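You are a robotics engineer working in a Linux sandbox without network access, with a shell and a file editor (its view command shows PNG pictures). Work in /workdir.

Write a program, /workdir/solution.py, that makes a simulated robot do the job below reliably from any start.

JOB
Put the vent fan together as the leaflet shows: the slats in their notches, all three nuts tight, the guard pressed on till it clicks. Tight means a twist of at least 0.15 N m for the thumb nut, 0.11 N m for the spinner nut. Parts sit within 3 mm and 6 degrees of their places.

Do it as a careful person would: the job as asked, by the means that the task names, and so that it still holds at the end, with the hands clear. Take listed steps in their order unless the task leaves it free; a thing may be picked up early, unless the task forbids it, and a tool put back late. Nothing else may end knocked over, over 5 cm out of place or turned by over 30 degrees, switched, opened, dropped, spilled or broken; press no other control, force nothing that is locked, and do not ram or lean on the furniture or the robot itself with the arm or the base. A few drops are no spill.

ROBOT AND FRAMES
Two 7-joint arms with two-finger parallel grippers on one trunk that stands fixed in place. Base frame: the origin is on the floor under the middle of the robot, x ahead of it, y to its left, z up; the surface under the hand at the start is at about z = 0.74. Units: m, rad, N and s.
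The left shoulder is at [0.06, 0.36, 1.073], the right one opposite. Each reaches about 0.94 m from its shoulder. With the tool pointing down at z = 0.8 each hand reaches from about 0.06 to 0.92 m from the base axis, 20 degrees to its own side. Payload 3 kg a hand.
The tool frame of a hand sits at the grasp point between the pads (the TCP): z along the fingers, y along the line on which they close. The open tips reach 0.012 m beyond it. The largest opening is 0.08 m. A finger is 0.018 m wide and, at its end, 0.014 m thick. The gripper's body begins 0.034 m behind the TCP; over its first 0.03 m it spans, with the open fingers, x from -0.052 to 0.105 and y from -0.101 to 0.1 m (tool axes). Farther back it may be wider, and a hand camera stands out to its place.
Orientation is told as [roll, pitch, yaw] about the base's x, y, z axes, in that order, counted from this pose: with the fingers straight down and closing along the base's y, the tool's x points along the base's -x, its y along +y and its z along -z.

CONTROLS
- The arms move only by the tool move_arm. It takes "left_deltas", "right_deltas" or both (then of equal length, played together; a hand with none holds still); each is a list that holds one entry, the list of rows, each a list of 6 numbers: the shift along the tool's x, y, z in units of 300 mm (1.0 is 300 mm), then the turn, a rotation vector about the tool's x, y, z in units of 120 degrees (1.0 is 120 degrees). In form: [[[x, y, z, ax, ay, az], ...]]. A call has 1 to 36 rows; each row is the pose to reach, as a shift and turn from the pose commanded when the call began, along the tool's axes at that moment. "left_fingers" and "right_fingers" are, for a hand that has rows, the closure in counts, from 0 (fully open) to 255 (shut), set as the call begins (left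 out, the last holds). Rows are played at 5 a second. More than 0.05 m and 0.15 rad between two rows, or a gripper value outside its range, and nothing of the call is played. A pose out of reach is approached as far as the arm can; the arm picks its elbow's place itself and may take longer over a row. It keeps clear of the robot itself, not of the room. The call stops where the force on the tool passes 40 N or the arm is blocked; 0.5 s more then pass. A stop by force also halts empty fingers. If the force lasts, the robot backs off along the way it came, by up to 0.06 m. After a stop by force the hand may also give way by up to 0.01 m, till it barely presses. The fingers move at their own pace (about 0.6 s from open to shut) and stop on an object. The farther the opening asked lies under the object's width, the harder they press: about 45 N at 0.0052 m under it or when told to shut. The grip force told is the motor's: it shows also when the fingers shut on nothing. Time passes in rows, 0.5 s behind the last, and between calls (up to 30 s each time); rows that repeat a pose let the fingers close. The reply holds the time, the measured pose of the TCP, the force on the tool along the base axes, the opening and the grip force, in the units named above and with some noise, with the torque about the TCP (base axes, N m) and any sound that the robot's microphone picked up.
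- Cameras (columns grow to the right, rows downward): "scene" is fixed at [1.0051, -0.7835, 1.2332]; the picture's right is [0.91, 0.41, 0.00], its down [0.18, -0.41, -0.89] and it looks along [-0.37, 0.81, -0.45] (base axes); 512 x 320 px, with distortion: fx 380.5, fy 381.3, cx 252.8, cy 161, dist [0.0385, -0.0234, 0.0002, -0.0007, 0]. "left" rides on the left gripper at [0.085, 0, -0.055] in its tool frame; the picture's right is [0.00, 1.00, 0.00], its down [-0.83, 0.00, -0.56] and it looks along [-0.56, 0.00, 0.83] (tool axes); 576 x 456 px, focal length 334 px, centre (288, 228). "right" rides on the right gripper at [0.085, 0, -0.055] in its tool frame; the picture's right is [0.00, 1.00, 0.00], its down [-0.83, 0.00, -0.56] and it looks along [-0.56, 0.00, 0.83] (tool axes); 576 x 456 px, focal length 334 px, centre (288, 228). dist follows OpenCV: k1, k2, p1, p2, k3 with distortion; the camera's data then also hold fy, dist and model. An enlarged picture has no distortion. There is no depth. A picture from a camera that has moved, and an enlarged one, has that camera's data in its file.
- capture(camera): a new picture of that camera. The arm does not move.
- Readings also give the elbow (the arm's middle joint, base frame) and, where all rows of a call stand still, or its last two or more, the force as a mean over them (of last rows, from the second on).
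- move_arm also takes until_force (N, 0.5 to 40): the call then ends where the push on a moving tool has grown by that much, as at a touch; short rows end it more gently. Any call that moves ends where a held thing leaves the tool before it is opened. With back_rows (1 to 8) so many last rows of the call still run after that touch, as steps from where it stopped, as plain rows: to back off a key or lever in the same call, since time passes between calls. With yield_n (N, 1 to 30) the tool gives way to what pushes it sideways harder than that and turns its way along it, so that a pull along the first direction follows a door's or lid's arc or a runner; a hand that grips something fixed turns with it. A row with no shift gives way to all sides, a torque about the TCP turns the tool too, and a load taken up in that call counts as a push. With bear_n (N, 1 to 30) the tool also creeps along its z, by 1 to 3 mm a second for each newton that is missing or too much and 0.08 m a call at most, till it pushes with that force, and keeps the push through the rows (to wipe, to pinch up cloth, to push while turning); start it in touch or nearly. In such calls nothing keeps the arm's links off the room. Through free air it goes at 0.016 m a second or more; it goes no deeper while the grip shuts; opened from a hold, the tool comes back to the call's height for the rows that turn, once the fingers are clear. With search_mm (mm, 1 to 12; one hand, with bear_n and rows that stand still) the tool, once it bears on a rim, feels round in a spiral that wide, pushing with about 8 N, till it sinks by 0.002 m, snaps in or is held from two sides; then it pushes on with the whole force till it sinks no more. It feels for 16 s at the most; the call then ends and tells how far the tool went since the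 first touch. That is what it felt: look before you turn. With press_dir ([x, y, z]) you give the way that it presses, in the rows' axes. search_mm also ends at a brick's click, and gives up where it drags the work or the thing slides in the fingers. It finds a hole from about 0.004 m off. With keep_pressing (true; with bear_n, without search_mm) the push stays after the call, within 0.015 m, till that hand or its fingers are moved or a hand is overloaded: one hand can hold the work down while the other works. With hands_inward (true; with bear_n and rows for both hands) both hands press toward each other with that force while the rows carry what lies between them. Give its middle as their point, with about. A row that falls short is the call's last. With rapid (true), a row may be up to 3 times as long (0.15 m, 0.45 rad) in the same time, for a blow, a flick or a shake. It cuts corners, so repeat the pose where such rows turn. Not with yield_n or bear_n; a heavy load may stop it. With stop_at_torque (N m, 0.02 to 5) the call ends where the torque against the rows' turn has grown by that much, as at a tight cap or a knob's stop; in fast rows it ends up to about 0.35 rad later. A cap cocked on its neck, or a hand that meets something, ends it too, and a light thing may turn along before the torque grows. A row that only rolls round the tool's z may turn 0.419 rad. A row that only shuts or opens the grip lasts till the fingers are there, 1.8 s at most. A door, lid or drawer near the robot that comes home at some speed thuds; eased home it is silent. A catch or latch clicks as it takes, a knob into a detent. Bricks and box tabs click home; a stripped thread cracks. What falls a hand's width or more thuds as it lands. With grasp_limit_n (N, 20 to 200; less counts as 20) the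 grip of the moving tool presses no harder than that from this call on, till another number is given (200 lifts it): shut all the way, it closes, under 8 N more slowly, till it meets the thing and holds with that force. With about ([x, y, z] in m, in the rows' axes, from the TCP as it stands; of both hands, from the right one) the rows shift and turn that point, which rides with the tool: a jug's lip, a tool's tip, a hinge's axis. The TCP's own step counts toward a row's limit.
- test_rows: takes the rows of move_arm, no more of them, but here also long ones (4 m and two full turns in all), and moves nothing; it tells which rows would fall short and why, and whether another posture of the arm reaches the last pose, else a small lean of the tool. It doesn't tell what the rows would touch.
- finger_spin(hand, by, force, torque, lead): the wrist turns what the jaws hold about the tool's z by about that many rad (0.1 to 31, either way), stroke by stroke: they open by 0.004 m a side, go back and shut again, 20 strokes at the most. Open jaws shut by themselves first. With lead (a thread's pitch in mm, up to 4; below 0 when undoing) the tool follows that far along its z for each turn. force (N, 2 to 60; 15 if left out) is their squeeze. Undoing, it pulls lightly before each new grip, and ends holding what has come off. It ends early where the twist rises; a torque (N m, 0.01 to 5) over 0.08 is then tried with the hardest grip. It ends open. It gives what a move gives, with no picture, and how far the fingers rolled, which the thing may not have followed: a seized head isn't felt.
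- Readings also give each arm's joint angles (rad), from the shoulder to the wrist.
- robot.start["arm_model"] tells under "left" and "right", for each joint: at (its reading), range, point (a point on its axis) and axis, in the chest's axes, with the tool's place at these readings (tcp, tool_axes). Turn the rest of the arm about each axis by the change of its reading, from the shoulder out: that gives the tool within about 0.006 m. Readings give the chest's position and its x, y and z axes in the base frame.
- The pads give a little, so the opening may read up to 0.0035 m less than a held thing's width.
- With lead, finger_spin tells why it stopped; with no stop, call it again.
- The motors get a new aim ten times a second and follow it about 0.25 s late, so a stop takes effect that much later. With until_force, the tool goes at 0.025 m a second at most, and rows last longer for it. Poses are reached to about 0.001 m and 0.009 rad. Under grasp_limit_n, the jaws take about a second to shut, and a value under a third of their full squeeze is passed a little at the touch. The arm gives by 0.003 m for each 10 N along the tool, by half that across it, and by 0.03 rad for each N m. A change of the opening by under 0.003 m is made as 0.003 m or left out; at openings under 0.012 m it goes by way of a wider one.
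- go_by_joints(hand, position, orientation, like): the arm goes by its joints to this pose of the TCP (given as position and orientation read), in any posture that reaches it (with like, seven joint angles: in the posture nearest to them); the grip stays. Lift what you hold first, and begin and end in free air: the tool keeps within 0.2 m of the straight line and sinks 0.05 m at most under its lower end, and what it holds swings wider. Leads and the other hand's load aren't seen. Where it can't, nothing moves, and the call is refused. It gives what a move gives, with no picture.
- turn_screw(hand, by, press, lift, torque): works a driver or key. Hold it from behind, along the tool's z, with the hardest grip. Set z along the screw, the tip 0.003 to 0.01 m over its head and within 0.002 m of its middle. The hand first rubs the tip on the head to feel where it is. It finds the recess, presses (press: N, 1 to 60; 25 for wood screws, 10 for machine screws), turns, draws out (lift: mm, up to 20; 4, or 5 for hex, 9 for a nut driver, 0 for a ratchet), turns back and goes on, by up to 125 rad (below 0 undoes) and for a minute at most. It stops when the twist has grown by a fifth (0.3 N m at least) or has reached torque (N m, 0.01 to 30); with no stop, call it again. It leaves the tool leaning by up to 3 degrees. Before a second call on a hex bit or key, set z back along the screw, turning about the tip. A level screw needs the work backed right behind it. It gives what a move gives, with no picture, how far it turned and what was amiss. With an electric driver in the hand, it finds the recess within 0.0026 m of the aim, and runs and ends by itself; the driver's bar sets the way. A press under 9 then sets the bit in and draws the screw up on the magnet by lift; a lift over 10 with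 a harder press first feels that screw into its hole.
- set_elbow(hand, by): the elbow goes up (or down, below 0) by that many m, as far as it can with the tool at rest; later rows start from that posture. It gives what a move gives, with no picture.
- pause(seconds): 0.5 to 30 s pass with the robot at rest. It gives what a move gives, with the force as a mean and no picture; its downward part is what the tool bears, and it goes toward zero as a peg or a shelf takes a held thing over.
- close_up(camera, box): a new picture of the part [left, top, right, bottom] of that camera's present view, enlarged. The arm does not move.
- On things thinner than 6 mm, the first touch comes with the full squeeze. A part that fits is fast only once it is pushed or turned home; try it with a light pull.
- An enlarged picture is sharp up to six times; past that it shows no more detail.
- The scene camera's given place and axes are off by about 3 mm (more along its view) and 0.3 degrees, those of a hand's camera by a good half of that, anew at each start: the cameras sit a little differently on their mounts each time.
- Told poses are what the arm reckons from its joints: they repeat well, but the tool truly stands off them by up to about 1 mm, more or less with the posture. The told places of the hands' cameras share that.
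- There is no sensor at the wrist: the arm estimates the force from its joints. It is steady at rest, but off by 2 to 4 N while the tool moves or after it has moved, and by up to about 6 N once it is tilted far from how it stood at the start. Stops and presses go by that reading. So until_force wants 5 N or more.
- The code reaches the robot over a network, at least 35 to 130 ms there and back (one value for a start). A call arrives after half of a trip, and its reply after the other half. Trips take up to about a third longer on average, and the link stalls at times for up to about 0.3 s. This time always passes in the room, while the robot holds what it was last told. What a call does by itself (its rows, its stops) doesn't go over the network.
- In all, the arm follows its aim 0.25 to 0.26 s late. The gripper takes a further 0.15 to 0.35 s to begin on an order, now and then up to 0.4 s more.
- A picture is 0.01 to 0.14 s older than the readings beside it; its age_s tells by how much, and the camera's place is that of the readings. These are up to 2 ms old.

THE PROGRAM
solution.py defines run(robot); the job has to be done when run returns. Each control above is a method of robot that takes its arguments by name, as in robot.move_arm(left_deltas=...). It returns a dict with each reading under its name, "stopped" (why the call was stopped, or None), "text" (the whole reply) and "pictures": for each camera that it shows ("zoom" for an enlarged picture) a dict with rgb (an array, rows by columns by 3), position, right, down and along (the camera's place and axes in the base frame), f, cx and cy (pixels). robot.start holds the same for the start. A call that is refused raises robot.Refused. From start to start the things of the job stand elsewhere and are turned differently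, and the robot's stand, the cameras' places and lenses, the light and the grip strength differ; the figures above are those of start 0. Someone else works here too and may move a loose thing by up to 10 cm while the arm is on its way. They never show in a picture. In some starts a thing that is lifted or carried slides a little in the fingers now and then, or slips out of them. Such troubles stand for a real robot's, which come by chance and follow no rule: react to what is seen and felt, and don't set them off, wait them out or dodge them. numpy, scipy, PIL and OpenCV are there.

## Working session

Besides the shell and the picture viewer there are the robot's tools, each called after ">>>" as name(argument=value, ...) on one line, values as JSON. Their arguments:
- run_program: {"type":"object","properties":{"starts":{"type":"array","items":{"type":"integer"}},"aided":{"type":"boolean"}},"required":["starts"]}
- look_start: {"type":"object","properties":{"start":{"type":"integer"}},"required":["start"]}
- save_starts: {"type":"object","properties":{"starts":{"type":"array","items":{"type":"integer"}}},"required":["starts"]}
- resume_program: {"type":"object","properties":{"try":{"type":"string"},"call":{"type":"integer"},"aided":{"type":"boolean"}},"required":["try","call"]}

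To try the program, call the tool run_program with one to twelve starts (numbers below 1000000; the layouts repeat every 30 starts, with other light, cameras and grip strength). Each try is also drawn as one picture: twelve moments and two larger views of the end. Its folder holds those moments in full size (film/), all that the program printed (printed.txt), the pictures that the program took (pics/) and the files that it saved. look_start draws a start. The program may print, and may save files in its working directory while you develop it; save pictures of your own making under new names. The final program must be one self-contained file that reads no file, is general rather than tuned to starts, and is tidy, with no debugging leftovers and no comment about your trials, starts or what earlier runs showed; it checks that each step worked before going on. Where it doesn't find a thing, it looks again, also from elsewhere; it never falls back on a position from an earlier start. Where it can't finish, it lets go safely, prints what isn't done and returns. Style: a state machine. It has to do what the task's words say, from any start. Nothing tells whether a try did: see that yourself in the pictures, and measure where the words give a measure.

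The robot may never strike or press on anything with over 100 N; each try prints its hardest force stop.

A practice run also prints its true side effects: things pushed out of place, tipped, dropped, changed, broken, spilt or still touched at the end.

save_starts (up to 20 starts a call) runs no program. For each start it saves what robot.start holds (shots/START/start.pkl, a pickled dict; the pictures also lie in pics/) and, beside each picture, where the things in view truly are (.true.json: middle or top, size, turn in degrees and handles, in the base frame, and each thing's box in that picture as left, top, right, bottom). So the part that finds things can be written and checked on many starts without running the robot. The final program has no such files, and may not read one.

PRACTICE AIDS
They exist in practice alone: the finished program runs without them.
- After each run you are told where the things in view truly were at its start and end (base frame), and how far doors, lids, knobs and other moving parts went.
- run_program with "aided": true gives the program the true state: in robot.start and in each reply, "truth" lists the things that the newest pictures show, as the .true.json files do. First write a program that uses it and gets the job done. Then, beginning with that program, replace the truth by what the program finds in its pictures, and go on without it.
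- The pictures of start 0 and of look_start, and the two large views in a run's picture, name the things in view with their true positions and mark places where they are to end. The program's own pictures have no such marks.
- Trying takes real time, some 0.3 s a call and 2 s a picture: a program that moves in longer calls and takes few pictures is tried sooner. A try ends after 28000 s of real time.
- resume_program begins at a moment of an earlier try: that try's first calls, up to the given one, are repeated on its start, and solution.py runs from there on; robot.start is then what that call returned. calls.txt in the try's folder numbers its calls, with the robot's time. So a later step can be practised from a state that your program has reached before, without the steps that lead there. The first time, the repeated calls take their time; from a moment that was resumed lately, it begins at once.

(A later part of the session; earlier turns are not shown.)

```bash
cd /workdir && cat src/p3_vision.py
```

```text
# ---------------------------------------------------------------- seeing

ALONG = unit(np.array([85.0, 0.0, -125.0]))
MOUNT = pose_of((-0.085, 0.0, 0.055), np.c_[(0, 1, 0), np.cross(ALONG, (0, 1, 0)), ALONG])
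TRAY_RED_TO_BLUE = 0.964
CHROMA_GAIN = 2.0
FAINTEST_EDGE, FAINTEST_PAINT = 0.012, 0.2
CELL = 2 * MM
DIRECTIONS = 12
ASKEW = (0.01, 0.01, 0.01, 0.3, 0.3, 0.1)


def ramp(value, none, full):
    return np.clip((value - none) / (full - none), 0, 1)


class View:
    """A hand camera's picture with the poses of hand and camera; balance holds the gains that undo its colour cast."""

    def __init__(self, picture, place, opening, mount, balance):
        told = np.c_[picture["right"], picture["down"], picture["along"]]
        self.hand = pose_of(place, Rotation.from_matrix(told @ MOUNT[:3, :3].T).as_matrix())
        self.camera = self.hand @ mount
        self.focal, self.centre = picture["f"], np.array([picture["cx"], picture["cy"]]) - 0.5
        self.rgb = np.asarray(picture["rgb"])[..., :3]
        self.fingers = finger_shape(opening)
        self.colours = self.colour_maps(np.float32(np.minimum(self.rgb * balance, 255)))
        light = self.rgb.astype(np.float32)
        grey = light.mean(2, keepdims=True)
        self.tones = cv2.GaussianBlur(grey + CHROMA_GAIN * cv2.GaussianBlur(light - grey, (0, 0), 0.7), (0, 0), 0.7)

    def project(self, points):
        local = carry(inverse(self.camera), points)
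        depth = np.maximum(local[..., 2:], 1e-3)
        return self.focal * local[..., :2] / depth + self.centre, depth[..., 0]

    def contains(self, pixels, border=3):
        return ((pixels > border) & (pixels < np.array(self.rgb.shape[1::-1]) - 1 - border)).all(-1)

    def sees(self, points, others=()):
        """Which points lie in the picture, clear of the fingers and of other (shape, pose) pairs."""
        seen = self.contains(self.project(points)[0])
        for shape, pose in [(self.fingers, self.hand), *others]:
            back = inverse(pose)
            seen &= ~shape.hides(carry(back, self.camera[:3, 3]), carry(back, points), 0.7 * MM)
        return seen

    @staticmethod
    def sample(image, pixels):
        pixels = pixels.astype(np.float32)
        return cv2.remap(image, pixels[..., 0], pixels[..., 1], cv2.INTER_LINEAR, borderMode=cv2.BORDER_REPLICATE)

    @staticmethod
    def colour_maps(rgb):
        """How well each pixel has each colour, from 0 to 1."""
        red, green, blue = np.moveaxis(cv2.GaussianBlur(rgb, (0, 0), 0.7), 2, 0)
        light = (red + green + blue) / 3 + 10
        warmth, tint = (red - blue) / light / 0.03, (green - (red + blue) / 2) / light / 0.03
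        neutral = ramp(np.abs(tint), 3.5, 2)
        return {"green": ramp(tint, 2.2, 3.8) * ramp(warmth, -11, -7),
                "teal": ramp(tint, 1.5, 3) * ramp(warmth, -4, -7),
                "orange": ramp(tint, -5, -3) * ramp(warmth, 12, 16),
                "red": ramp(tint, -1.5, -4),
                "grey": neutral * ramp(warmth, 2.4, 0.4) * ramp(light, 60, 90) * ramp(light, 258, 240),
                "slate": neutral * ramp(warmth + light / 40, 7, 5.2),
                "white": neutral * ramp(warmth, 10, 6) * ramp(light, 100, 150),
                "black": neutral * ramp(light, 160, 120)}

    def painted(self, shape, pose, others=()):
        """How well the thing's coloured spots are borne out; those out of sight don't count."""
        match = 1.0
        for colour, spots in shape.spots:
            points = carry(pose, spots)
            seen = self.sees(points, others) & ~shape.hides(carry(inverse(pose), self.camera[:3, 3]), spots, -1 * MM)
            if seen.any():
                match = min(match, self.sample(self.colours[colour], self.project(points[seen])[0][None]).mean())
        return match

    def flatten(self, image, xs, ys, z):
        """The image as a map of the level plane at height z, and where it covers that plane."""
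        pixels = self.project(np.stack(np.broadcast_arrays(xs[:, None], ys[None], z), -1))[0]
        return self.sample(image, pixels), self.contains(pixels)

    def edge_maps(self, xs, ys, z):
        """For each direction, how clearly an edge runs across it on the level plane at height z."""
        tones, covered = self.flatten(self.tones, xs, ys, z)
        along_x, along_y = np.gradient(cv2.GaussianBlur(tones, (0, 0), 0.6), axis=(0, 1))
        doubled = ((along_x + 1j * along_y) ** 2).mean(2)
        strength = covered * ramp(np.sqrt(np.abs(doubled)) / (tones.mean(2) + 25), 0.008, 0.04)
        doubled /= np.abs(doubled) + 1e-6
        turns = np.exp(-2j * np.pi * np.arange(DIRECTIONS) / DIRECTIONS)
        return [cv2.dilate(np.float32(strength * ramp((doubled * turn).real, 0.4, 0.9)), None) for turn in turns]

    def edges(self, shape, pose, reach, others=()):
        """Looks across each visible model edge, up to reach (m) either way, for the picture's edge."""
        eye = carry(inverse(pose), self.camera[:3, 3])
        outline, tangents = shape.outline(eye)
        points = carry(pose, outline)
        keep = self.sees(points, others) & ~shape.hides(eye, outline, -0.15 * MM)
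        if not keep.any():
            return None
        points = points[keep]
        pixels, depth = self.project(points)
        along = self.project(points + 1e-4 * tangents[keep] @ pose[:3, :3].T)[0] - pixels
        along /= np.linalg.norm(along, axis=1, keepdims=True) + 1e-12
        across = along[:, ::-1] * (-1, 1)
        scale = self.focal / depth
        span = np.maximum(reach * scale, 2.0)
        steps = np.arange(-np.ceil(span.max()) - 1.5, np.ceil(span.max()) + 1.6, 0.5)
        lines = pixels[:, None] + steps[None, :, None] * across[:, None]
        width = np.clip(0.3 * shape.spacing * MM * scale, 0.7, 3.0)[:, None, None] * along[:, None]
        profile = sum(self.sample(self.tones, lines + side * width) for side in (-1, 0, 1)) / 3
        slope = np.linalg.norm(profile[:, 2:] - profile[:, :-2], axis=2) / np.sqrt(3)
        before, here, after, steps = slope[:, :-2], slope[:, 1:-1], slope[:, 2:], steps[2:-2]
        contrast = here / (profile[:, 2:-2].mean(2) + 25)
        peaks = (here >= before) & (here > after) & (contrast > FAINTEST_EDGE) & (np.abs(steps) <= span[:, None])
        merit = peaks * np.sqrt(np.minimum(contrast, 0.25)) * np.exp(-(steps / span[:, None]) ** 2)
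        rows, best = np.arange(len(points)), merit.argmax(1)
        before, here, after = before[rows, best], here[rows, best], after[rows, best]
        offset = steps[best] + 0.25 * (after - before) / np.maximum(2 * here - before - after, 1e-6)
        weight = peaks[rows, best] * np.minimum(contrast[rows, best] / 0.06, 1.0)
        weight = weight / (1 + (offset / np.maximum(0.35 * span, 0.8)) ** 2)
        # How the offset, in pixels, changes as the point moves.
        local = np.c_[across, -(across * (pixels - self.centre)).sum(1) / self.focal] * scale[:, None]
        return {"points": points, "tangents": tangents[keep], "offset": offset, "weight": weight, "scale": scale,
                "found": peaks[rows, best], "gain": local @ self.camera[:3, :3].T}


def fit(shape, guess, views, spread, reach=3 * MM, others=(), prior=None):
    """Moves a pose till the model's edges lie on the pictures' edges.

    spread gives how far the pose may lie off the prior: shifts along and turns about the base's axes.
    Returns the pose and its support: the share of the model's visible edges that the pictures bear out,
    as the geometric mean over those along its x and those along its y.
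    """
    pose, prior = guess.copy(), guess if prior is None else prior
    stiffness = 1 / np.square(spread)
    for span in np.r_[np.geomspace(reach, 0.4 * MM, 7), [0.4 * MM] * 2]:
        error = np.r_[prior[:3, 3] - pose[:3, 3], Rotation.from_matrix(prior[:3, :3] @ pose[:3, :3].T).as_rotvec()]
        normal, pull, hits, ways = np.diag(stiffness), stiffness * error, [], []
        for view in views:
            edges = view.edges(shape, pose, span, others)
            if edges is None:
                continue
            rows = np.c_[edges["gain"], np.cross(edges["points"] - pose[:3, 3], edges["gain"])]
            weight = edges["weight"] / (1 + (0.25 * MM * edges["scale"]) ** 2)
            normal = normal + rows.T @ (rows * weight[:, None])
            pull = pull + rows.T @ (weight * edges["offset"])
            hits.extend(edges["found"] & (np.abs(edges["offset"]) < np.maximum(0.35 * MM * edges["scale"], 0.8)))
            ways.extend(edges["tangents"][:, :2] ** 2 + 0.02)
        if len(hits) < 12:
            return guess, 0.0
        step = np.linalg.solve(normal, pull)
        pose = pose_of(pose[:3, 3] + step[:3], spin(step[3:]) @ pose[:3, :3])
    return pose, np.sqrt(np.prod(np.dot(hits, ways) / np.sum(ways, axis=0)))


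def best_fit(shape, guesses, views, spread, **options):
    """The best of the fits from several guesses; a very good one ends the search."""
    best = guesses[0], 0.0
    for guess in guesses:
        if best[1] < 0.85:
            best = max(best, fit(shape, guess, views, spread, **options), key=lambda pair: pair[1])
    return best


def candidates(shape, view, centre, radius, floor, count, attitude=np.eye(4)):
    """Rough poses of a thing that lies in this attitude about a place, the likeliest first."""
    chosen = np.linspace(0, len(shape.points) - 1, 70).astype(int)
    points, tangents = carry(attitude, shape.points[chosen]), shape.tangents[chosen] @ attitude[:3, :3].T
    patches = [(colour, carry(attitude, spots)) for colour, spots in shape.spots]
    extent = np.linalg.norm(np.vstack([points, *(spots for _, spots in patches)])[:, :2], axis=1).max()
    margin, size = int(extent / CELL) + 2, 2 * int(radius / CELL) + 1
    axis = (np.arange(2 * (size + 2 * margin)) / 2 - size // 2 - margin) * CELL
    xs, ys = centre[0] + axis, centre[1] + axis
    heights = np.round(points[:, 2] / MM)
    edges = {z: [m[::2, ::2].copy() for m in view.edge_maps(xs, ys, floor + z * MM)] for z in set(heights)}
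    paints = [np.multiply(*view.flatten(view.colours[colour], xs[::2], ys[::2], floor + spots[:, 2].mean()))
              for colour, spots in patches]

    def mean_at(maps, places):
        cells = np.round(places[:, :2] / CELL).astype(int) + margin
        return sum(m[i:i + size, j:j + size] for m, (i, j) in zip(maps, cells)) / len(cells)

    best, best_yaw = np.zeros((size, size), np.float32), np.zeros((size, size))
    for yaw in np.arange(0, max(shape.period, 1e-6), 1.5 * CELL / extent):
        turn = upright(0, 0, 0, yaw)
        across = np.arctan2(tangents[:, 1], tangents[:, 0]) + yaw + np.pi / 2
        bins = np.round(across / np.pi * DIRECTIONS).astype(int) % DIRECTIONS
        score = mean_at([edges[z][b] for z, b in zip(heights, bins)], carry(turn, points))
        for paint, (_, spots) in zip(paints, patches):
            score *= 0.2 + 0.8 * np.minimum(mean_at([paint] * len(spots), carry(turn, spots)) / 0.7, 1)
        best_yaw[score > best] = yaw
        best = np.maximum(best, score)
    poses = []
    while len(poses) < count and best.max() > 0.25:
        i, j = np.unravel_index(best.argmax(), best.shape)
        poses.append(upright(xs[2 * (i + margin)], ys[2 * (j + margin)], floor, best_yaw[i, j]) @ attitude)
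        best[max(i - 3, 0):i + 4, max(j - 3, 0):j + 4] = 0
    return poses


def lying(shape, rise=0.1 * MM):
    """The spread for fit of a thing that lies level."""
    return 0.01, 0.01, rise, 1e-6, 1e-6, 0.1 if shape.period else 1e-6


def best_of(shape, views, fits, least, spacing):
    """Those (pose, support) pairs that have the thing's colours and no better one beside them, the best first."""
    found = []
    for pose, support in sorted(fits, key=lambda pair: -pair[1]):
        distances = [np.linalg.norm(shape.middle(pose) - shape.middle(other)) for other, _ in found]
        if support > least and min(distances, default=1) > spacing:
            if max(view.painted(shape, pose) for view in views) > FAINTEST_PAINT:
                found.append((pose, support))
    return found


def find(shape, view, centre, radius, floor, count=4):
    """The upright things of this shape about a place, as (pose, support), the best borne out first."""
    fits = [fit(shape, guess, [view], lying(shape)) for guess in candidates(shape, view, centre, radius, floor, count)]
    return best_of(shape, [view], fits, 0.5, 20 * MM)


def find_askew(shape, views, centre, radius, floors):
    """Like find, for things that may lie anyhow at any of these heights; it takes views from two places.

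    Few edges show of a thing that lies overturned, so its support counts a little less.
    """
    middle, fits = pose_of(shape.middle(np.eye(4))), []
    for attitude in shape.attitudes:
        tried = [fit(shape, guess, views, ASKEW, 5 * MM) for floor in floors for view in views
                 for guess in candidates(shape, view, centre, radius, floor, 6, attitude)]
        for lean, count in ((14 * DEG, 10), (6 * DEG, 5)):
            turns = np.r_[ring(lean, 0, 4), np.outer((-8, 0, 8), (0, 0, DEG))]
            tried += [fit(shape, pose @ middle @ pose_of(axes=spin(turn)) @ inverse(middle), views, ASKEW, 5 * MM)
                      for pose, _ in best_of(shape, views, tried, 0.2, 5 * MM)[:count] for turn in turns]
        fits += [(pose, support - 0.06 * overturned(pose)) for pose, support in tried]
    return best_of(shape, views, fits, 0.7, 12 * MM)


def find_tray(view):
    """The corners of the green tray nearest the middle of the view, or None."""
    xs, ys = np.arange(0.3, 1.0, CELL), view.hand[1, 3] + np.arange(-0.4, 0.4, CELL)
    green = np.multiply(*view.flatten(view.colours["green"], xs, ys, TRAY_RIM)) > 0.5
    patches = cv2.morphologyEx(np.uint8(green), cv2.MORPH_OPEN, np.ones((2, 2)))
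    outlines = [cv2.convexHull(c) for c in cv2.findContours(patches, cv2.RETR_EXTERNAL, cv2.CHAIN_APPROX_SIMPLE)[0]]
    largest = max(outlines, key=cv2.contourArea, default=None)
    if largest is None or not 0.055 < cv2.contourArea(largest) * CELL ** 2 < 0.095:
        return None
    return cv2.boxPoints(cv2.minAreaRect(largest))[:, ::-1] * CELL + (xs[0], ys[0])


def find_balance(view, corners):
    """The gains for red, green and blue that make the tray look neither warmer nor cooler than it is."""
    xs, ys = np.linspace(corners.min(0), corners.max(0), 60).T
    green = np.multiply(*view.flatten(view.colours["green"], xs, ys, TRAY_FLOOR)) > 0.5
    red, _, blue = view.flatten(view.rgb, xs, ys, TRAY_FLOOR)[0][green].mean(0)
    gains = (TRAY_RED_TO_BLUE * blue / red) ** np.array([1, 0.5, 0])
    return gains / gains.min()


def find_leaflet(views, limit):
    """A pose on the leaflet's foot, facing forward, or None.

    The foot is the foremost long white edge behind a limit that has bare table before it.
    """
    xs, ys = np.arange(0.25, limit + 0.05, MM), np.arange(-0.45, 0.45, MM)
    edges = np.max([view.edge_maps(xs, ys, TABLE)[0] * view.flatten(view.colours["white"], xs - 3 * MM, ys, TABLE)[0]
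                    for view in views], axis=0)
    edges[xs > limit] = 0
    edges *= 1 - np.max([np.roll(edges, -ahead, axis=0) for ahead in range(6, 16)], axis=0)
    slants = np.arange(-0.15, 0.15, 0.005)
    lengths = np.array([View.sample(edges, np.stack(np.broadcast_arrays(
        np.arange(len(ys)), np.arange(len(xs))[:, None] - slant * ys / MM), -1)).sum(1) * MM for slant in slants])
    long = np.flatnonzero(lengths.max(0) > 0.27)
    if not len(long):
        return None
    lengths[:, :max(long[-1] - 8, 0)] = 0
    slant, row = np.unravel_index(lengths.argmax(), lengths.shape)
    return upright(xs[row], 0, TABLE, slants[slant])


def find_mount(view):
    """How the camera sits on the hand, from where it sees the fully open fingers; and how clearly it sees them."""
    view.fingers, steps = Shape(1), np.linspace(-1, 1, 5) * MM
    shifts = [MOUNT[:3, :3] @ (5 * right, 5 * down, 7 * along) for right in steps for down in steps for along in steps]
    hands = [fit(PADS, view.hand @ pose_of(shift), [view], [3 * MM] * 3 + [0.0025] * 3, prior=view.hand)[0]
             for shift in shifts]
    clarity = [view.edges(PADS, hand, 0.4 * MM)["weight"].mean() for hand in hands]
    return inverse(hands[np.argmax(clarity)]) @ view.camera, max(clarity)
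```

```bash
cd /workdir && cat src/p5_bench.py
```

```text
# ---------------------------------------------------------------- handling the parts

@dataclass(frozen=True)
class Part:
    """A kind of part and how it is handled; lengths in mm."""
    name: str
    shape: Shape
    side: str       # the arm that handles it
    height: float
    hold: float     # the grasp point's height over its underside
    width: float    # the opening when it is held
    gape: float     # the opening with which the fingers come down
    lift: float     # its underside's height over the table when it is carried

    def fills(self, arm):
        return abs(arm.opening / MM - self.width) < 2


SLAT_PART = Part("slat", SLAT, "left", 9, 15.5, 6.7, 15, 52)
PIN_PART = Part("slat", STRAY_SLAT, "left", 22, 13, 4.6, 20, 52)
HOUSING_PART = Part("housing", HOUSING, "right", 72, 41, 41.6, 50, 43)
NUT_PART = Part("thumb nut", NUT, "right", 17, 20, 21.6, 34, 40)
WHEEL_PART = Part("fan wheel", WHEEL, "left", 22, 27, 30.8, 42, 52)
SPINNER_PART = Part("spinner nut", SPINNER, "right", 18, 17.5, 21.9, 34, 43)
GUARD_PART = Part("guard", GUARD, "left", 42, 44, 30.5, 45, 43)

HAND_OUTLINE = MM * np.array([(x, y, 34) for x in (-26, 26) for y in range(-100, 101, 25)]
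                             + [(x, y, 48) for x in (-105, -70, 50) for y in (-25, 25)]
                             + [(0, y, -12) for y in (-35, 35)])
FEELERS = MM * np.array([(0, 0), (1.2, 0), (-1.2, 0), (0, 1.2), (0, -1.2), (2.4, 0), (-2.4, 0)])
OVER_TUBE = TABLE + 98 * MM
BERTH = 0.135


@dataclass
class Load:
    """A part in a hand."""
    part: Part
    pose: np.ndarray    # in the hand's axes
    support: float = 0.0


class Bench:
    """What is known of the table, and the skills that the job's steps share."""

    def __init__(self, robot):
        self.link = Link(robot)
        self.arms = {side: Arm(self.link, side) for side in ("left", "right")}
        self.left, self.right = self.arms.values()
        self.trays, self.leaflet = {}, None
        self.work, self.shape = None, FRAME     # where the frame lies, and what is on top of the work
        self.play = np.zeros(2)                 # how far the housing sits off the frame's middle
        self.spot = None                        # where it should lie
        self.load = None
        self.home = None                        # where the latest part was taken from
        self.fellows = []                       # where the others of its kind are
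        self.stray = None                       # a part that may lie anyhow, and about where
        self.misses = Counter()

    def park(self, arm):
        rest = upright(self.leaflet[0, 3] + 0.03, arm.sign * 0.42, 1.03)
        if gap(arm.pose, rest)[0] > 20 * MM:
            arm.travel(rest)

    def use(self, side):
        """Gives an arm, with the other out of its way."""
        self.park(self.right if side == "left" else self.left)
        return self.arms[side]

    def room(self, arm, hand, beside_tube=False):
        """The least that hand and arm have to spare: to the leaflet, to the arm's limits and to the tube."""
        points = carry(hand, HAND_OUTLINE)
        ahead = carry(inverse(self.leaflet), points)
        top = shifted(self.leaflet, x=-LEAFLET_HEIGHT / LEAFLET_SLOPE, z=LEAFLET_HEIGHT)
        over = carry(inverse(top), arm.joints_for(hand))
        spare = [arm.slack(hand), (ahead[:, 0] + ahead[:, 2] / LEAFLET_SLOPE).min(),
                 np.hypot(over[:, 0], over[:, 2]).min() - JOINT_RADIUS]
        if beside_tube:
            local = carry(inverse(self.work), points)
            spare.append(np.maximum(np.linalg.norm(local[:, :2], axis=1) - 56 * MM, local[:, 2] - 96 * MM).min())
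        return min(*spare, 20 * MM)

    def overlook(self, arm, centre, height):
        """A picture of the table about a place."""
        arm.travel(upright(max(centre[0] - 0.05, self.leaflet[0, 3]), np.clip(centre[1], -0.42, 0.42), height))
        arm.unwind()
        return arm.look()

    def sight(self, view, guess):
        """Measures the work, if it lies near the guess: what is on top, and then the frame under that.

        Anywhere but at its known place it must also show its colours.
        """
        guesses = [pose_of(shift) @ guess for shift in np.r_[[(0, 0, 0)], ring(4 * MM, 0, 6)]]
        top, support = best_fit(self.shape, guesses, [view], lying(self.shape, 1 * MM))
        frame = top
        if self.shape is not FRAME and support > 0.6:
            turns = sorted(np.arange(-44, 46, 2) * DEG, key=abs)
            guesses = [upright(*top[:3, 3], yaw_of(self.work) + turn) for turn in turns]
            frame, support = best_fit(BASE, guesses, [view], (MM, MM, 0.2 * MM, 1e-6, 1e-6, 0.1), reach=2 * MM,
                                      others=[(TUBE, top), (self.shape, top)])
        known = guess is self.work or view.painted(self.shape, top) > FAINTEST_PAINT
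        if support < 0.6 or apart(top, frame) > 3 * MM or not known:
            return False
        self.work, self.play = frame, carry(inverse(frame), top[:3, 3])[:2]
        return True

    def locate(self, arm):
        """Measures the work anew, looking farther round if it has moved; gives a picture of it."""
        for ahead, aside, height in ((0, 0, 0.98), (0, 0, 1.05), (0.06, 0.08 * arm.sign, 1.05), (0.06, 0, 1.05)):
            centre = self.work[:2, 3] + (ahead, aside)
            view = self.overlook(arm, centre, height)
            guesses = [self.work, *candidates(self.shape, view, centre, 0.16, TABLE, 4)]
            if any(self.sight(view, guess) for guess in guesses):
                if np.linalg.norm(centre - self.work[:2, 3]) < 0.04 and height < 1:
                    return view
                return self.overlook(arm, self.work[:2, 3], 0.98)
        raise Setback("the work is not in sight")

    def on_axis(self, height):
        """A pose on the housing's shaft, so many mm over the frame's underside."""
        return shifted(self.work, *self.play, height * MM)

    def on_work(self, pose):
        return np.abs(carry(inverse(self.work), pose[:3, 3])[:2]).max() < 82 * MM

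    def within_tray(self, point):
        """How far inside a tray's outline a point lies."""
        return max(cv2.pointPolygonTest(np.float32(corners), np.float32(point[:2]), True)
                   for corners in self.trays.values())

    def seek(self, arm, part):
        """The poses of the loose parts of a kind that lie level: on their tray, or else round about."""
        tray, work = self.trays[part.side].mean(0), self.work[:2, 3]
        for centre in (tray, (tray + work) / 2, tray + (0.1, 0), tray + (0, arm.sign * 0.1), work + (0.08, 0)):
            view = self.overlook(arm, centre, 1.03)
            found = [pose for floor in (TRAY_FLOOR, TABLE)
                     for pose, support in find(part.shape, view, centre, 0.24, floor, 12)
                     if support > 0.75 and (self.within_tray(pose[:, 3]) > 0) == (floor > TABLE)
                     and not self.on_work(pose) and carry(inverse(self.leaflet), pose[:3, 3])[0] > 0]
            if found and part is HOUSING_PART:
                turns = [found[0] @ upright(0, 0, 0, turn) for turn in (0, np.pi / 2)]
                return [max(turns, key=lambda turn: fit(HOLES, turn, [view], [0.3 * MM] * 3 + [1e-6] * 3, 1 * MM)[1])]
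            if found:
                return sorted(found, key=lambda pose: apart(pose, self.work))
        self.stray = part, self.work
        raise Setback(f"no {part.name} is in sight")

    def cramped(self, part, hand):
        """The share of the open fingertips that would come down on a tray's rim, the frame or a fellow part."""
        tips = carry(hand, MM * np.array([(x, side * (part.gape / 2 + y), -12)
                                          for x in (-9, 0, 9) for y in (0, 7, 14) for side in (-1, 1)]))
        met = np.array([tip[2] < TRAY_RIM and -2 * MM < self.within_tray(tip) < 9 * MM for tip in tips])
        for shape, pose in [(FRAME, self.work), *((part.shape, fellow) for fellow in self.fellows)]:
            met |= shape.hides(carry(inverse(pose) @ hand, (0, 0, 1)), carry(inverse(pose), tips), 1 * MM)
        return met.mean()

    def vacancy(self, arm):
        """The pose on the arm's tray that lies farthest from anything."""
        corners = self.trays[arm.side]
        view = self.overlook(arm, corners.mean(0), 1.03)
        xs, ys = (np.arange(axis.min() - 0.02, axis.max() + 0.02, CELL) for axis in corners.T)
        green = np.multiply(*view.flatten(view.colours["green"], xs, ys, TRAY_FLOOR)) > 0.5
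        i, j = np.unravel_index(cv2.distanceTransform(np.uint8(green), cv2.DIST_L2, 5).argmax(), green.shape)
        return upright(xs[i], ys[j], TRAY_FLOOR)

    def choose_grip(self, arm, part, pose, goals=()):
        """The hand's pose in the part's axes that leaves most room, where it is taken and at one of its goals."""
        misses = self.misses[part.name]
        liked_yaw = (0 if part.side == "left" else np.pi / 2) + 1.1 * misses
        liked_offset = (0, 0, 30, -30)[misses % 4] * MM
        step = np.pi if part is SLAT_PART else np.pi / 2 if part is HOUSING_PART else np.pi / 12
        offsets = range(-40, 41, 10) if part is SLAT_PART else [0]
        grips = [upright(x * MM, 0, part.hold * MM, yaw) for x in offsets for yaw in np.arange(0, 2 * np.pi, step)]

        def merit(grip):
            hand = unrolled(pose @ grip)
            there = max((self.room(arm, goal @ grip) for goal in goals), default=1)
            here = self.room(arm, hand, self.shape is not FRAME)
            roll, pitch, yaw = angles_of(pose @ grip)
            liking = np.cos(yaw - liked_yaw) - 20 * abs(roll) + 5 * pitch - 1.2 * abs(grip[0, 3] - liked_offset) / MM
            return min(here, there) + MM * (liking - 150 * np.sqrt(self.cramped(part, hand)))

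        return max(grips, key=merit)

    def approach(self, arm, part, pose, grip, spread, views=()):
        """Brings the hand over a part, and measures that twice on the way; gives its pose."""
        shape, hover = part.shape, (part.height - part.hold + 22) * MM
        arm.travel(shifted(unrolled(pose @ grip), z=hover + 0.1), part.gape * MM)
        far = arm.look()
        pose, support = fit(shape, pose, [far], lying(shape), 4 * MM)
        if support > 0.5:
            self.descend(arm, part, shifted(unrolled(pose @ grip), z=hover))
            near = arm.look()
            support = fit(shape, pose, [near], spread)[1]
        if support < 0.55:
            self.misses[part.name] += 1
            if self.misses[part.name] > 1 and not self.stray:
                self.stray, self.home = (part, pose), None
            raise Setback(f"the {part.name} has moved")
        pose, _ = fit(shape, pose, [*views, far, near], spread)
        arm.go(shifted(unrolled(pose @ grip), z=hover))
        return pose

    def drag(self, arm, pose):
        """Presses on a slat whose ridge lies too near something for the fingers, and draws it toward its flap."""
        hands = [levelled(pose @ upright(0, 5 * MM, 21 * MM, yaw)) for yaw in (-np.pi / 2, np.pi / 2)]
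        hand = max(hands, key=lambda hand: self.room(arm, hand))
        arm.travel(raised(hand, 15 * MM), 0)
        arm.lower(raised(hand, -4 * MM))
        arm.press(arm.line(arm.aim, pose_of(16 * MM * levelled(pose)[:3, 1]) @ arm.aim, 3 * MM), 8)
        arm.rise(15 * MM)

    def descend(self, arm, part, hand, deeper=0.0):
        """Lowers the open fingers to a pose at a part, and so much deeper if nothing is in the way."""
        if arm.lower(raised(hand, -deeper)) > 3 * MM + deeper:
            self.misses[part.name] += 1
            raise Setback(f"the fingers met something at the {part.name}")

    def seize(self, arm, part, pose, grip, deeper=0.0):
        try:
            self.descend(arm, part, unrolled(pose @ grip), deeper)
        except Setback:
            if part is SLAT_PART and tilt_of(pose) < 3 * DEG:
                self.drag(arm, pose)
            raise
        arm.fingers(0)
        if not part.fills(arm):
            self.misses[part.name] += 1
            self.stray = part, pose
            raise Setback(f"the fingers missed the {part.name}")
        self.misses[part.name] = 0
        self.load = Load(part, pose_of((inverse(arm.pose) @ pose)[:3, 3] * (1, 0, 1), grip[:3, :3].T))

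    def pick(self, arm, part, pose, views):
        """Grips a part that may lie askew."""
        grip = self.choose_grip(arm, part, pose)
        if tilt_of(unrolled(pose @ grip)) > 30 * DEG:
            raise Setback(f"the {part.name} lies too steeply to be gripped")
        self.seize(arm, part, self.approach(arm, part, pose, grip, ASKEW, views), grip, 3 * MM)

    def fetch(self, part, goals=(), built_in=()):
        """Finds a part, grips it, and notes how it sits in the fingers."""
        arm, self.fellows, self.home = self.use(part.side), list(built_in), None
        loose = self.seek(arm, part)
        self.home = loose.pop(self.misses[part.name] % len(loose))
        self.fellows += loose
        grip = self.choose_grip(arm, part, self.home, goals)
        self.seize(arm, part, self.approach(arm, part, self.home, grip, lying(part.shape, 0.7 * MM)), grip)
        pose, self.load.support = fit(part.shape, arm.pose @ self.load.pose, [arm.look()], lying(part.shape, 0.02 * MM))
        if self.load.support < 0.35:
            raise Setback(f"the {part.name} sits badly in the fingers")
        self.load.pose = inverse(arm.pose) @ pose
        return arm

    def hand_for(self, pose):
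        """The hand's pose that gives the held part this pose."""
        return pose @ inverse(self.load.pose)

    def turned_for(self, pose, yaw):
        """The pose of a round held part at this place when the hand has this yaw."""
        return upright(*pose[:3, 3], yaw + yaw_of(self.load.pose))

    def bring(self, arm, pose):
        """Carries the held part to a pose: low, but within a berth of the tube high enough to clear it."""
        goal, drop = self.hand_for(pose), self.load.pose[2, 3]
        low = TABLE + self.load.part.lift * MM - drop
        way = [arm.aim, *arm.line(arm.aim, goal, 5 * MM)]
        near = [hand for hand in way if apart(hand, self.work) < BERTH]
        if self.shape is FRAME or min(apart(hand, self.work) for hand in way) > 0.085:
            corners = [at_height(hand, max(low, arm.aim[2, 3])) for hand in (arm.aim, goal)]
        else:
            corners = [at_height(hand, low) for hand in (arm.aim, near[0]) if apart(arm.aim, self.work) > BERTH]
            corners += [at_height(hand, OVER_TUBE - drop) for hand in (near[0], near[-1])]
            if apart(goal, self.work) > BERTH:
                corners.append(at_height(goal, OVER_TUBE - drop))
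        arm.go(*corners, goal, stride=0.02)

    def inspect(self, arm):
        """Checks that the held part still sits in the fingers as it did; gives the picture."""
        load = self.load
        view, expected = arm.look(), arm.pose @ load.pose
        spread = (1 * MM, 1 * MM, 0.3 * MM, 0.02, 0.02, 0.02)
        fits = [fit(load.part.shape, raised(expected, -sag * MM), [view], spread, 2 * MM) for sag in (0, 3, 6, 9)]
        pose, support = max(fits, key=lambda pair: pair[1] + 0.12 * (pair is fits[0]))
        distance, turn = gap(pose, expected)
        if not load.part.fills(arm) or support < load.support - 0.35 or distance > 2 * MM or turn > 3 * DEG:
            raise Setback(f"the {load.part.name} has slid in the fingers")
        return view

    def measure(self, shape, guess, views, spread, others=()):
        """Fits a shape to pictures in which the held part hides some of it."""
        others = [*others, *((self.load.part.shape, view.hand @ self.load.pose) for view in views)]
        return fit(shape, guess, views, spread, others=others)

    def confirm(self, shape, guess, views, others=()):
        """The pose of the work, or of a part of it, as seen past the held part."""
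        pose, support = self.measure(shape, guess, views, lying(shape, 0.7 * MM), others)
        if support < 0.5 or apart(pose, guess) > 5 * MM:
            raise Setback("the work isn't where it was")
        return pose

    def set_down(self, arm, pose, hover, allowed):
        """Lowers the held part to a pose; where it lands more than allowed above it, feels round for the way in."""
        for x, y in FEELERS:
            hand = shifted(self.hand_for(pose), x, y)
            arm.go(at_height(arm.aim, hand[2, 3] + hover), raised(hand, hover), stride=0.02)
            if arm.lower(raised(hand, -2 * MM)) < allowed + 2 * MM:
                return
        raise Setback(f"the {self.load.part.name} doesn't go into its place")

    def release(self, arm, gape):
        arm.rise(0.5 * MM)
        arm.fingers(gape * MM)
        self.load = None

    def put_back(self, arm):
        """Lays the held part down where it was taken from."""
        part, home = self.load.part, self.home
        if not part.shape.period:
            home = self.turned_for(home, np.pi / 2 * (part.side == "right"))
        homes = [home @ upright(0, 0, 0, turn) for turn in (0, np.pi)]
        home = max(homes, key=lambda home: self.room(arm, self.hand_for(home)))
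        self.bring(arm, raised(home, 20 * MM))
        arm.lower(self.hand_for(raised(home, -4 * MM)))
        self.release(arm, part.gape)
        self.stray = None

    def clear_hands(self):
        """Lets go of whatever is gripped, and lifts the hands."""
        for arm in self.arms.values():
            if arm.reading("gripper_force") > 5:
                arm.fingers(arm.opening + 10 * MM)
            if arm.pose[2, 3] < TRAVEL - 5 * MM:
                arm.go(at_height(arm.aim, TRAVEL), stride=0.02)
```

```bash
cd /workdir && cat src/p6_job.py
```

```text
# ---------------------------------------------------------------- the job

STEPS = ("survey", "slats", "housing", "thumb_nut", "wheel", "spinner", "guard", "finish")
FRAME_YAW = -45 * DEG
PITCH, THREAD = 1 * MM, 6 * MM
PROBE = 10 * DEG
PATIENCE = 8


@dataclass(frozen=True)
class Screwing:
    """How a kind of nut is done up."""
    part: Part
    stroke: float   # the turn of one grip
    twist: float    # N m that count as tight
    press: float    # how far the hand bears down in the last strokes, so that the table holds the fan


THUMB_SCREWING = Screwing(NUT_PART, 60 * DEG, 0.15, 0)
SPINNER_SCREWING = Screwing(SPINNER_PART, 180 * DEG, 0.11, 4 * MM)


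class Job(Bench):
    """The leaflet's steps as states. Each looks, acts, and names the state that follows."""

    def __init__(self, robot):
        super().__init__(robot)
        self.tight_nuts, self.cracked = 0, False
        self.step = "survey"    # the step to go back to after a setback

    # ---- finding the way about

    def survey(self):
        """Calibrates the cameras; finds trays, leaflet and frame, and a spot to work on."""
        tries = self.misses["survey"]
        self.misses["survey"] += 1
        for arm in self.arms.values():
            x, y, z = arm.pose[:3, 3]
            arm.go(upright(x, np.clip(y, -0.42, 0.42), max(z, 1.04)), opening=WIDEST)
        for arm in self.arms.values():
            arm.go(upright((0.46, 0.51, 0.41)[tries % 3], arm.sign * (0.22 + 0.03 * (tries % 2)), 1.05))
        views = []
        for side, arm in self.arms.items():
            mount, clarity = find_mount(arm.look())
            if clarity < 0.65:
                raise Setback(f"the {side} fingers aren't seen clearly")
            arm.mount = mount
            view = arm.look()
            tray = find_tray(view)
            if tray is not None:
                self.trays[side], arm.balance = tray, find_balance(view, tray)
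            views.append(arm.look())
        if len(self.trays) < 2:
            raise Setback("a tray is not in sight")
        leaflet = find_leaflet(views, min(tray[:, 0].min() for tray in self.trays.values()))
        low, high = self.trays["right"][:, 1].max(), self.trays["left"][:, 1].min()
        frames = [pair for view in views for pair in find(FRAME, view, (0.65, (low + high) / 2), 0.24, TABLE)]
        if leaflet is None or not frames:
            raise Setback("the leaflet or the frame is not in sight")
        self.leaflet, self.work = leaflet, max(frames, key=lambda pair: pair[1])[0]
        # Between the trays, with a little more room on the left for the fingers that hold the frame.
        line = carry(leaflet, [(0.133, y, 0) for y in np.arange(low, high, MM)])
        x, y, _ = min(line, key=lambda point: self.within_tray(point + (0, 4 * MM, 0)))
        self.spot = upright(x, y, TABLE, FRAME_YAW)
        if self.left.slack(shifted(self.spot, x=NOTCHES[0] * MM)) < 20 * MM:
            # Turned the other way, the slats point to the shoulder and can be held by their near ends.
            self.spot = upright(x, y, TABLE, -FRAME_YAW)
        return "slats"

    def on_spot(self):
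        return apart(self.work, self.spot) < 10 * MM and abs(wrap(yaw_of(self.work) - yaw_of(self.spot))) < 6 * DEG

    def slide(self, arm, grips, width, gape):
        """Slides the work to its spot and turns it there, by the grip that leaves most room."""
        self.misses["slide"] += 1
        if self.misses["slide"] > 2 * PATIENCE:
            raise Setback("the work doesn't stay on its spot")
        start, turn = self.work, wrap(yaw_of(self.spot) - yaw_of(self.work))
        shift = np.r_[self.spot[:2, 3] - start[:2, 3], 0]
        way = [pose_of(shift * share) @ start for share in np.linspace(0, 1, int(np.linalg.norm(shift) / 0.012) + 2)]
        options = []
        for angle in (turn, turn - np.sign(turn) * 2 * np.pi, turn / 2, turn / 4):
            turning = [way[-1] @ upright(0, 0, 0, a) for a in np.linspace(0, angle, int(abs(angle) / 0.1) + 2)]
            for number, grip in enumerate(grips):
                hands = [pose @ grip for pose in way + turning]
                liking = 0.3 * np.cos(arm.wrist(hands[len(hands) // 2])) - 15 * self.misses[arm.side, number]
                liking -= 12 * (abs(angle) < abs(turn)) + 4 * abs(wrap(turn - angle)) + abs(angle)
                options.append((min(self.room(arm, hand) for hand in hands) + MM * liking, number, grip, hands))
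        _, number, grip, hands = max(options, key=lambda option: option[0])
        arm.travel(raised(hands[0], 0.06), gape * MM)
        if not self.sight(arm.look(), start) or apart(self.work, start) > 4 * MM:
            self.misses[arm.side, number] += 0.3
            raise Setback("the work isn't where it was")
        arm.go(raised(self.work @ grip, 0.055))
        if arm.lower(self.work @ grip) > 3 * MM:
            self.misses[arm.side, number] += 1
            raise Setback("the fingers met something at the work")
        arm.fingers(0)
        if abs(arm.opening / MM - width) > 3.5:
            raise Setback("the fingers missed the work")
        try:
            arm.follow([at_height(hand, arm.aim[2, 3]) for hand in hands])
        finally:
            self.work = at_height(levelled(arm.pose @ inverse(grip)), start[2, 3])
        arm.fingers(gape * MM)

    def slide_frame(self):
        bars = ((69.3, 0, np.pi / 2), (-10, 68, 0), (-10, -68, 0))
        grips = [upright(x * MM, y * MM, 21 * MM, yaw + half) for x, y, yaw in bars for half in (0, np.pi)]
        self.slide(self.use("left"), grips, 22, 34)

    def slide_case(self):
        height = (HOUSING_SEAT + HOUSING_PART.hold) * MM
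        grips = [upright(*self.play, height, yaw) for yaw in np.arange(0, 2 * np.pi, np.pi / 12)]
        self.slide(self.use("right"), grips, HOUSING_PART.width, HOUSING_PART.gape)

    # ---- slats and housing

    def notch(self, x):
        """The pose of a slat in the notches at x."""
        return self.work @ upright(x * MM, 0, SLAT_SEAT * MM, -np.pi / 2)

    def feed(self, arm, x):
        """Carries the held slat over the notches at x; from the tray's front it goes low, past the studs."""
        middle, goal = (raised(self.notch(place), 16 * MM) for place in (0, x))
        if self.home[0, 3] < self.work[0, 3] + 0.1:
            return self.bring(arm, goal)
        entries = [shifted(middle, *way) for way in ((-0.15, 0), (-0.13, 0), (-0.11, 0), (-0.025, 0.13))]
        entry = max((self.hand_for(pose) for pose in entries if (pose - middle)[:2, 3].min() > 0),
                    key=lambda hand: self.room(arm, hand))
        arm.go(at_height(arm.aim, entry[2, 3]), entry, self.hand_for(middle), self.hand_for(goal), stride=0.02)

    def sits(self, view, shape, seat, others=()):
        pose, support = fit(shape, seat, [view], lying(shape), 2 * MM, others)
        return support > (0.7 if shape is WHEEL else 0.78) and apart(pose, seat) < 2.5 * MM

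    def slats(self):
        """Lays the next slat, from the label's side on."""
        view = self.locate(self.use("left"))
        if not self.on_spot():
            self.slide_frame()
            return "slats"
        empty = [x for x in NOTCHES if not self.sits(view, SLAT, self.notch(x), [(FRAME, self.work)])]
        if not empty:
            return "housing"
        arm = self.fetch(SLAT_PART, [self.notch(empty[0])], [self.notch(x) for x in NOTCHES if x not in empty])
        self.feed(arm, empty[0])
        self.work = self.confirm(FRAME, self.work, [self.inspect(arm)])
        self.set_down(arm, self.notch(empty[0]), 14 * MM, 7.5 * MM)
        self.release(arm, 13)
        if not self.sits(self.locate(arm), SLAT, self.notch(empty[0]), [(FRAME, self.work)]):
            self.stray = SLAT_PART, self.notch(empty[0])
            raise Setback("the slat doesn't lie in its notches")
        return "slats"

    def housing(self):
        """Sets the housing over the studs."""
        self.locate(self.use("right"))
        if not self.on_spot():
            return "slats"
        goals = [self.work @ upright(0, 0, HOUSING_SEAT * MM, half) for half in (0, np.pi)]
        arm = self.fetch(HOUSING_PART, goals)
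        hands = [self.hand_for(goal) for goal in goals]
        goal = goals[np.argmax([self.room(arm, hand) + MM * np.cos(arm.wrist(hand)) for hand in hands])]
        self.bring(arm, raised(goal, 20 * MM))
        self.inspect(arm)
        self.set_down(arm, goal, 17 * MM, 3 * MM)
        self.release(arm, HOUSING_PART.gape)
        view = self.overlook(arm, goal[:2, 3], 0.98)
        self.shape = TUBE
        if not self.sight(view, self.work) or not self.sits(view, HOUSING, self.on_axis(HOUSING_SEAT)):
            self.shape, self.stray = FRAME, (HOUSING_PART, goal)
            raise Setback("the housing doesn't sit on the frame")
        self.spot = upright(*self.spot[:3, 3], FRAME_YAW)
        return "thumb_nut"

    # ---- nuts

    def height_on_thread(self, view, shape, seat):
        """How far above its seat a nut stands on a thread; None if there is none."""
        spread = (0.4 * MM, 0.4 * MM, 3 * MM, 1e-6, 1e-6, 1e-6)
        pose, support = max((fit(shape, raised(seat, share * THREAD), [view], spread) for share in (0, 0.5, 1)),
                            key=lambda pair: pair[1])
        if support > 0.55 and apart(pose, seat) < 2.5 * MM and view.painted(shape, pose) > FAINTEST_PAINT:
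            return pose[2, 3] - seat[2, 3]
        return None

    def regrip(self, screwing, seat, height, yaw):
        """Grips a nut that stands on its thread."""
        arm, part = self.right, screwing.part
        hand = upright(*seat[:2, 3], seat[2, 3] + height + part.hold * MM, yaw)
        arm.travel(raised(hand, 25 * MM), part.gape * MM)
        self.descend(arm, part, hand)
        arm.fingers(0)

    def stroke(self, screwing, angle, back, press=0.0):
        """Turns the gripped nut, lets go, turns back and grips anew; gives the twist that the nut bore at the end."""
        arm, part = self.right, screwing.part
        if not part.fills(arm):
            raise Setback(f"the fingers have lost the {part.name}")
        arm.roll(-angle, PITCH * angle / (2 * np.pi), press)
        bearing = arm.reading("ft_torque")[2]
        arm.fingers(31 * MM)
        twist = bearing - arm.reading("ft_torque")[2]
        arm.roll(back, press=-press)
        arm.fingers(0)
        return twist

    def screw(self, screwing, height):
        """Runs the gripped nut down by about this height, then goes on in short strokes till it bears its twist.

        The short strokes follow on from each other, so that the fingers come off a corner of the nut onto a flat.
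        """
        turn = 2 * np.pi * height / PITCH - 60 * DEG
        while turn > PROBE:
            angle = min(turn, screwing.stroke)
            self.stroke(screwing, angle, angle)
            turn -= angle
        tight = 0
        for bout in range(18):
            if bout > 4:
                self.stroke(screwing, 60 * DEG, 60 * DEG)
            for back in (0, 0, 3 * PROBE):
                tight += self.stroke(screwing, PROBE, back, screwing.press) > 1.5 * screwing.twist
                if tight == 2:
                    return self.clear_hands()
        raise Setback(f"the {screwing.part.name} doesn't come tight")

    def stud(self, sign=-1):
        """The seat of the nut on the right-hand stud (or on the left-hand one)."""
        studs = [self.work @ upright(side * STUD * MM, -side * STUD * MM, NUT_SEAT * MM) for side in (-1, 1)]
        return max(studs, key=lambda stud: sign * stud[1, 3])

    def facing(self):
        """The yaw at which a hand on the right-hand stud faces the tube."""
        x, y = self.work[:2, 3] - self.stud()[:2, 3]
        return np.arctan2(y, x)

    def block(self):
        """Sets the left fingers either side of the frame's left corner, so that the frame cannot turn."""
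        hand = shifted(upright(*self.work[:2, 3], self.work[2, 3] + 19 * MM, self.facing() + np.pi), x=-112 * MM)
        self.left.travel(shifted(hand, x=-20 * MM, z=40 * MM), 38 * MM)
        self.left.go(raised(hand, 22 * MM))
        if self.left.lower(hand) > 3 * MM:
            raise Setback("the left fingers met something at the frame's corner")
        self.left.fingers(26 * MM)

    def thumb_nut(self):
        """Turns a stud to the right-hand side, sets a thumb nut on it and does that up."""
        arm = self.use("right")
        view = self.locate(arm)
        if not self.on_spot():
            self.slide_case()
            return "thumb_nut"
        yaws = [self.facing() + side * THUMB_SCREWING.stroke / 2 for side in (-1, 1)]
        height = self.height_on_thread(view, NUT, self.stud())
        if height is None:
            self.fetch(NUT_PART, built_in=[self.stud(1)])
            views = []
            for yaw in yaws:
                self.bring(arm, self.turned_for(raised(self.stud(), 20 * MM), yaw))
                views.append(self.inspect(arm))
            self.work = self.confirm(BASE, self.work, views, [(TUBE, self.on_axis(0))])
            stud, _ = self.measure(BARE_STUD, self.stud(), views, (1 * MM, 1 * MM, 1e-6, 1e-6, 1e-6, 1e-6))
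            self.set_down(arm, self.turned_for(raised(stud, THREAD), yaws[1]), 8 * MM, 2 * MM)
            self.load, height = None, THREAD
        else:
            self.regrip(THUMB_SCREWING, self.stud(), height, yaws[1])
            height -= 1.5 * MM
        self.block()
        self.screw(THUMB_SCREWING, height)
        height = self.height_on_thread(self.locate(self.use("right")), NUT, self.stud())
        if height is None or height > 2.5 * MM:
            raise Setback("the thumb nut isn't down")
        self.tight_nuts += 1
        if self.tight_nuts == 2:
            return "wheel"
        self.spot = self.spot @ upright(0, 0, 0, np.pi)
        return "thumb_nut"

    # ---- what goes on the shaft and the tube

    def over_tube(self, part, yaw, others=()):
        """Fetches a part and holds it over the shaft; gives its pose there at the height of the frame's underside."""
        arm = self.fetch(part)
        self.bring(arm, self.turned_for(at_height(self.on_axis(0), OVER_TUBE), yaw))
        view = self.inspect(arm)
        if part is GUARD_PART:
            self.work = self.confirm(BASE, self.work, [view], [(TUBE, self.on_axis(0)), (CAPPED, self.on_axis(15))])
            return self.turned_for(self.on_axis(0), yaw)
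        housing = self.confirm(HOUSING, self.on_axis(HOUSING_SEAT), [view], others)
        return self.turned_for(raised(housing, -HOUSING_SEAT * MM), yaw)

    def wheel(self):
        """Slips the fan wheel onto the shaft."""
        arm = self.use("left")
        if self.sits(self.locate(arm), WHEEL, self.on_axis(WHEEL_SEAT), [(TUBE, self.on_axis(0))]):
            return "spinner"
        self.set_down(arm, raised(self.over_tube(WHEEL_PART, 0), WHEEL_SEAT * MM), 36 * MM, 2.5 * MM)
        self.release(arm, 38)
        return "wheel"

    def spinner(self):
        """Sets the spinner nut on the shaft and does it up."""
        arm, yaw = self.use("right"), 170 * DEG
        height = self.height_on_thread(self.locate(arm), SPINNER, self.on_axis(SPINNER_SEAT))
        if height is None:
            axis = self.over_tube(SPINNER_PART, yaw, [(WHEEL, self.on_axis(WHEEL_SEAT))])
            self.set_down(arm, raised(axis, SPINNER_SEAT * MM + THREAD), 8 * MM, 2 * MM)
            self.load, height = None, THREAD
        else:
            self.regrip(SPINNER_SCREWING, self.on_axis(SPINNER_SEAT), height, yaw)
            height -= 1.5 * MM
        self.screw(SPINNER_SCREWING, height)
        height = self.height_on_thread(self.locate(arm), SPINNER, self.on_axis(SPINNER_SEAT))
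        if height is None or height > 2.5 * MM:
            raise Setback("the spinner nut isn't down")
        return "guard"

    def guard(self):
        """Sets the guard on the tube and presses till it clicks."""
        arm = self.use("left")
        self.locate(arm)
        seat = raised(self.over_tube(GUARD_PART, 0), GUARD_SEAT * MM)
        self.cracked |= self.link.heard("crack")
        self.link.sounds.clear()
        self.set_down(arm, seat, 14 * MM, 4 * MM)
        for _ in range(3):
            arm.press([arm.aim] * 15, 30)
            if self.link.heard("snap", "click"):
                self.release(arm, GUARD_PART.gape)
                self.shape = CAPPED
                return "finish"
        raise Setback("the guard doesn't click")

    def finish(self):
        """Checks that the guard sits, and takes the hands away."""
        self.locate(self.use("left"))
        self.park(self.left)
        print("Not done: a thread has cracked." if self.cracked else "Done.")

    # ---- after a setback

    def recover(self):
        """Lays a held part back, notes a lost one, and lifts the hands."""
        if self.load:
            part, arm = self.load.part, self.arms[self.load.part.side]
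            arm.fingers(0)
            if part.fills(arm):
                self.put_back(arm)
            else:
                self.stray, self.load = (part, arm.pose), None
        self.clear_hands()
        return "retrieve" if self.stray else "slats" if self.step == "housing" else self.step

    def retrieve(self):
        """Looks for a part that has gone astray, and takes it up to lay it back on its tray."""
        part, place = self.stray
        shape = STRAY_SLAT if part.name == "slat" else part.shape
        arm, tray, work = self.use(part.side), self.trays[part.side].mean(0), self.work[:2, 3]
        if self.home is None or not shape.period:
            self.home = self.vacancy(arm)
        floors = TABLE + MM * np.array([2, 14, 26] + [40, 56, 70, 84] * (shape is not STRAY_SLAT))
        aside = 0.04 * np.array([np.sin(self.misses[part.name]), np.cos(self.misses[part.name])])
        for centre in (place[:2, 3], (tray + work) / 2, tray, work):
            views = [self.overlook(arm, centre + side * aside, 0.98) for side in (-1, 1)]
            for pose, _ in find_askew(shape, views, centre, 0.12, floors):
                if all(np.linalg.norm(shape.middle(pose) - shape.middle(fellow)) > 8 * MM for fellow in self.fellows):
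                    self.stray = part, pose
                    if shape is STRAY_SLAT and overturned(pose):
                        self.turn_over(pose, views)
                    else:
                        self.pick(arm, SLAT_PART if shape is STRAY_SLAT else part, pose, views)
                        arm.rise(20 * MM)
                    return "recover"
        self.stray = None
        return "recover"

    def turn_over(self, pose, views):
        """Takes a slat that lies on its side or back by a pin, and holds it out to the right hand."""
        left, right, axle = self.left, self.right, pose_of((0, 0, 4.5 * MM))
        unroll = axle @ posed((0, 0, 0), (-angles_of(pose)[0], 0, 0)) @ inverse(axle)
        pins = [upright(0, 0, PIN_PART.hold * MM, yaw) @ pose_of((-66.5 * MM, 0, 0)) for yaw in (0, np.pi)]
        pins.sort(key=lambda pin: self.cramped(PIN_PART, pose @ unroll @ pin) - self.room(left, pose @ unroll @ pin))
        pin = pins[self.misses["slat"] // 2 % 2]
        grip = unroll @ pin
        self.seize(left, PIN_PART, self.approach(left, PIN_PART, pose, grip, ASKEW, views), grip, 3 * MM)
        self.load.pose = inverse(pin)
        left.travel(upright(self.spot[0, 3], 0.03, 0.96, -np.pi / 2))
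        ready = posed(carry(left.pose, (172 * MM, 0, -8.5 * MM)), (np.pi / 2, 0, 0))
        right.go(ready, opening=40 * MM)
        try:
            self.roll_upright(left.pose @ inverse(grip))
        finally:
            right.fingers(40 * MM)
            right.advance(-60 * MM)
            right.roll(right.within_wrist(step_between(right.aim, ready)[5]))
            self.park(right)

    def roll_upright(self, pose):
        """The right hand takes the held slat's free end and rolls it upright; the left takes it anew by its ridge."""
        left, right = self.left, self.right
        turn = right.within_wrist(np.arctan2(-pose[0, 2], pose[2, 2]))
        right.roll(turn)
        right.advance(60 * MM)
        right.fingers(0)
        if abs(right.opening - 9.5 * MM) > 3 * MM:
            raise Setback("the right fingers missed the slat")
        held = inverse(right.aim) @ pose
        self.release(left, PIN_PART.gape)
        left.go(raised(left.aim, 0.1))
        right.roll(-turn)
        pose = levelled(right.aim @ held)
        grip = upright(0, 0, SLAT_PART.hold * MM, yaw_of(left.aim) - yaw_of(pose)) @ pose_of((-20 * MM, 0, 0))
        self.seize(left, SLAT_PART, self.approach(left, SLAT_PART, pose, grip, ASKEW), grip)

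    def give_up(self):
        """Says what is left to do, lays a held part back and lifts the hands."""
        print("Not done:", ", ".join(STEPS[STEPS.index(self.step):]))
        for wind_up in (self.recover, self.clear_hands):
            with suppress(Setback):
                wind_up()


def run(robot):
    job, state, setbacks = Job(robot), STEPS[0], Counter()
    while state:
        if state in STEPS:
            job.step = state
        try:
            state = getattr(job, state)()
        except Setback as setback:
            print(f"{state}: {setback}")
            setbacks[job.step] += 1
            state = "recover" if setbacks[job.step] <= PATIENCE else "give_up"
```

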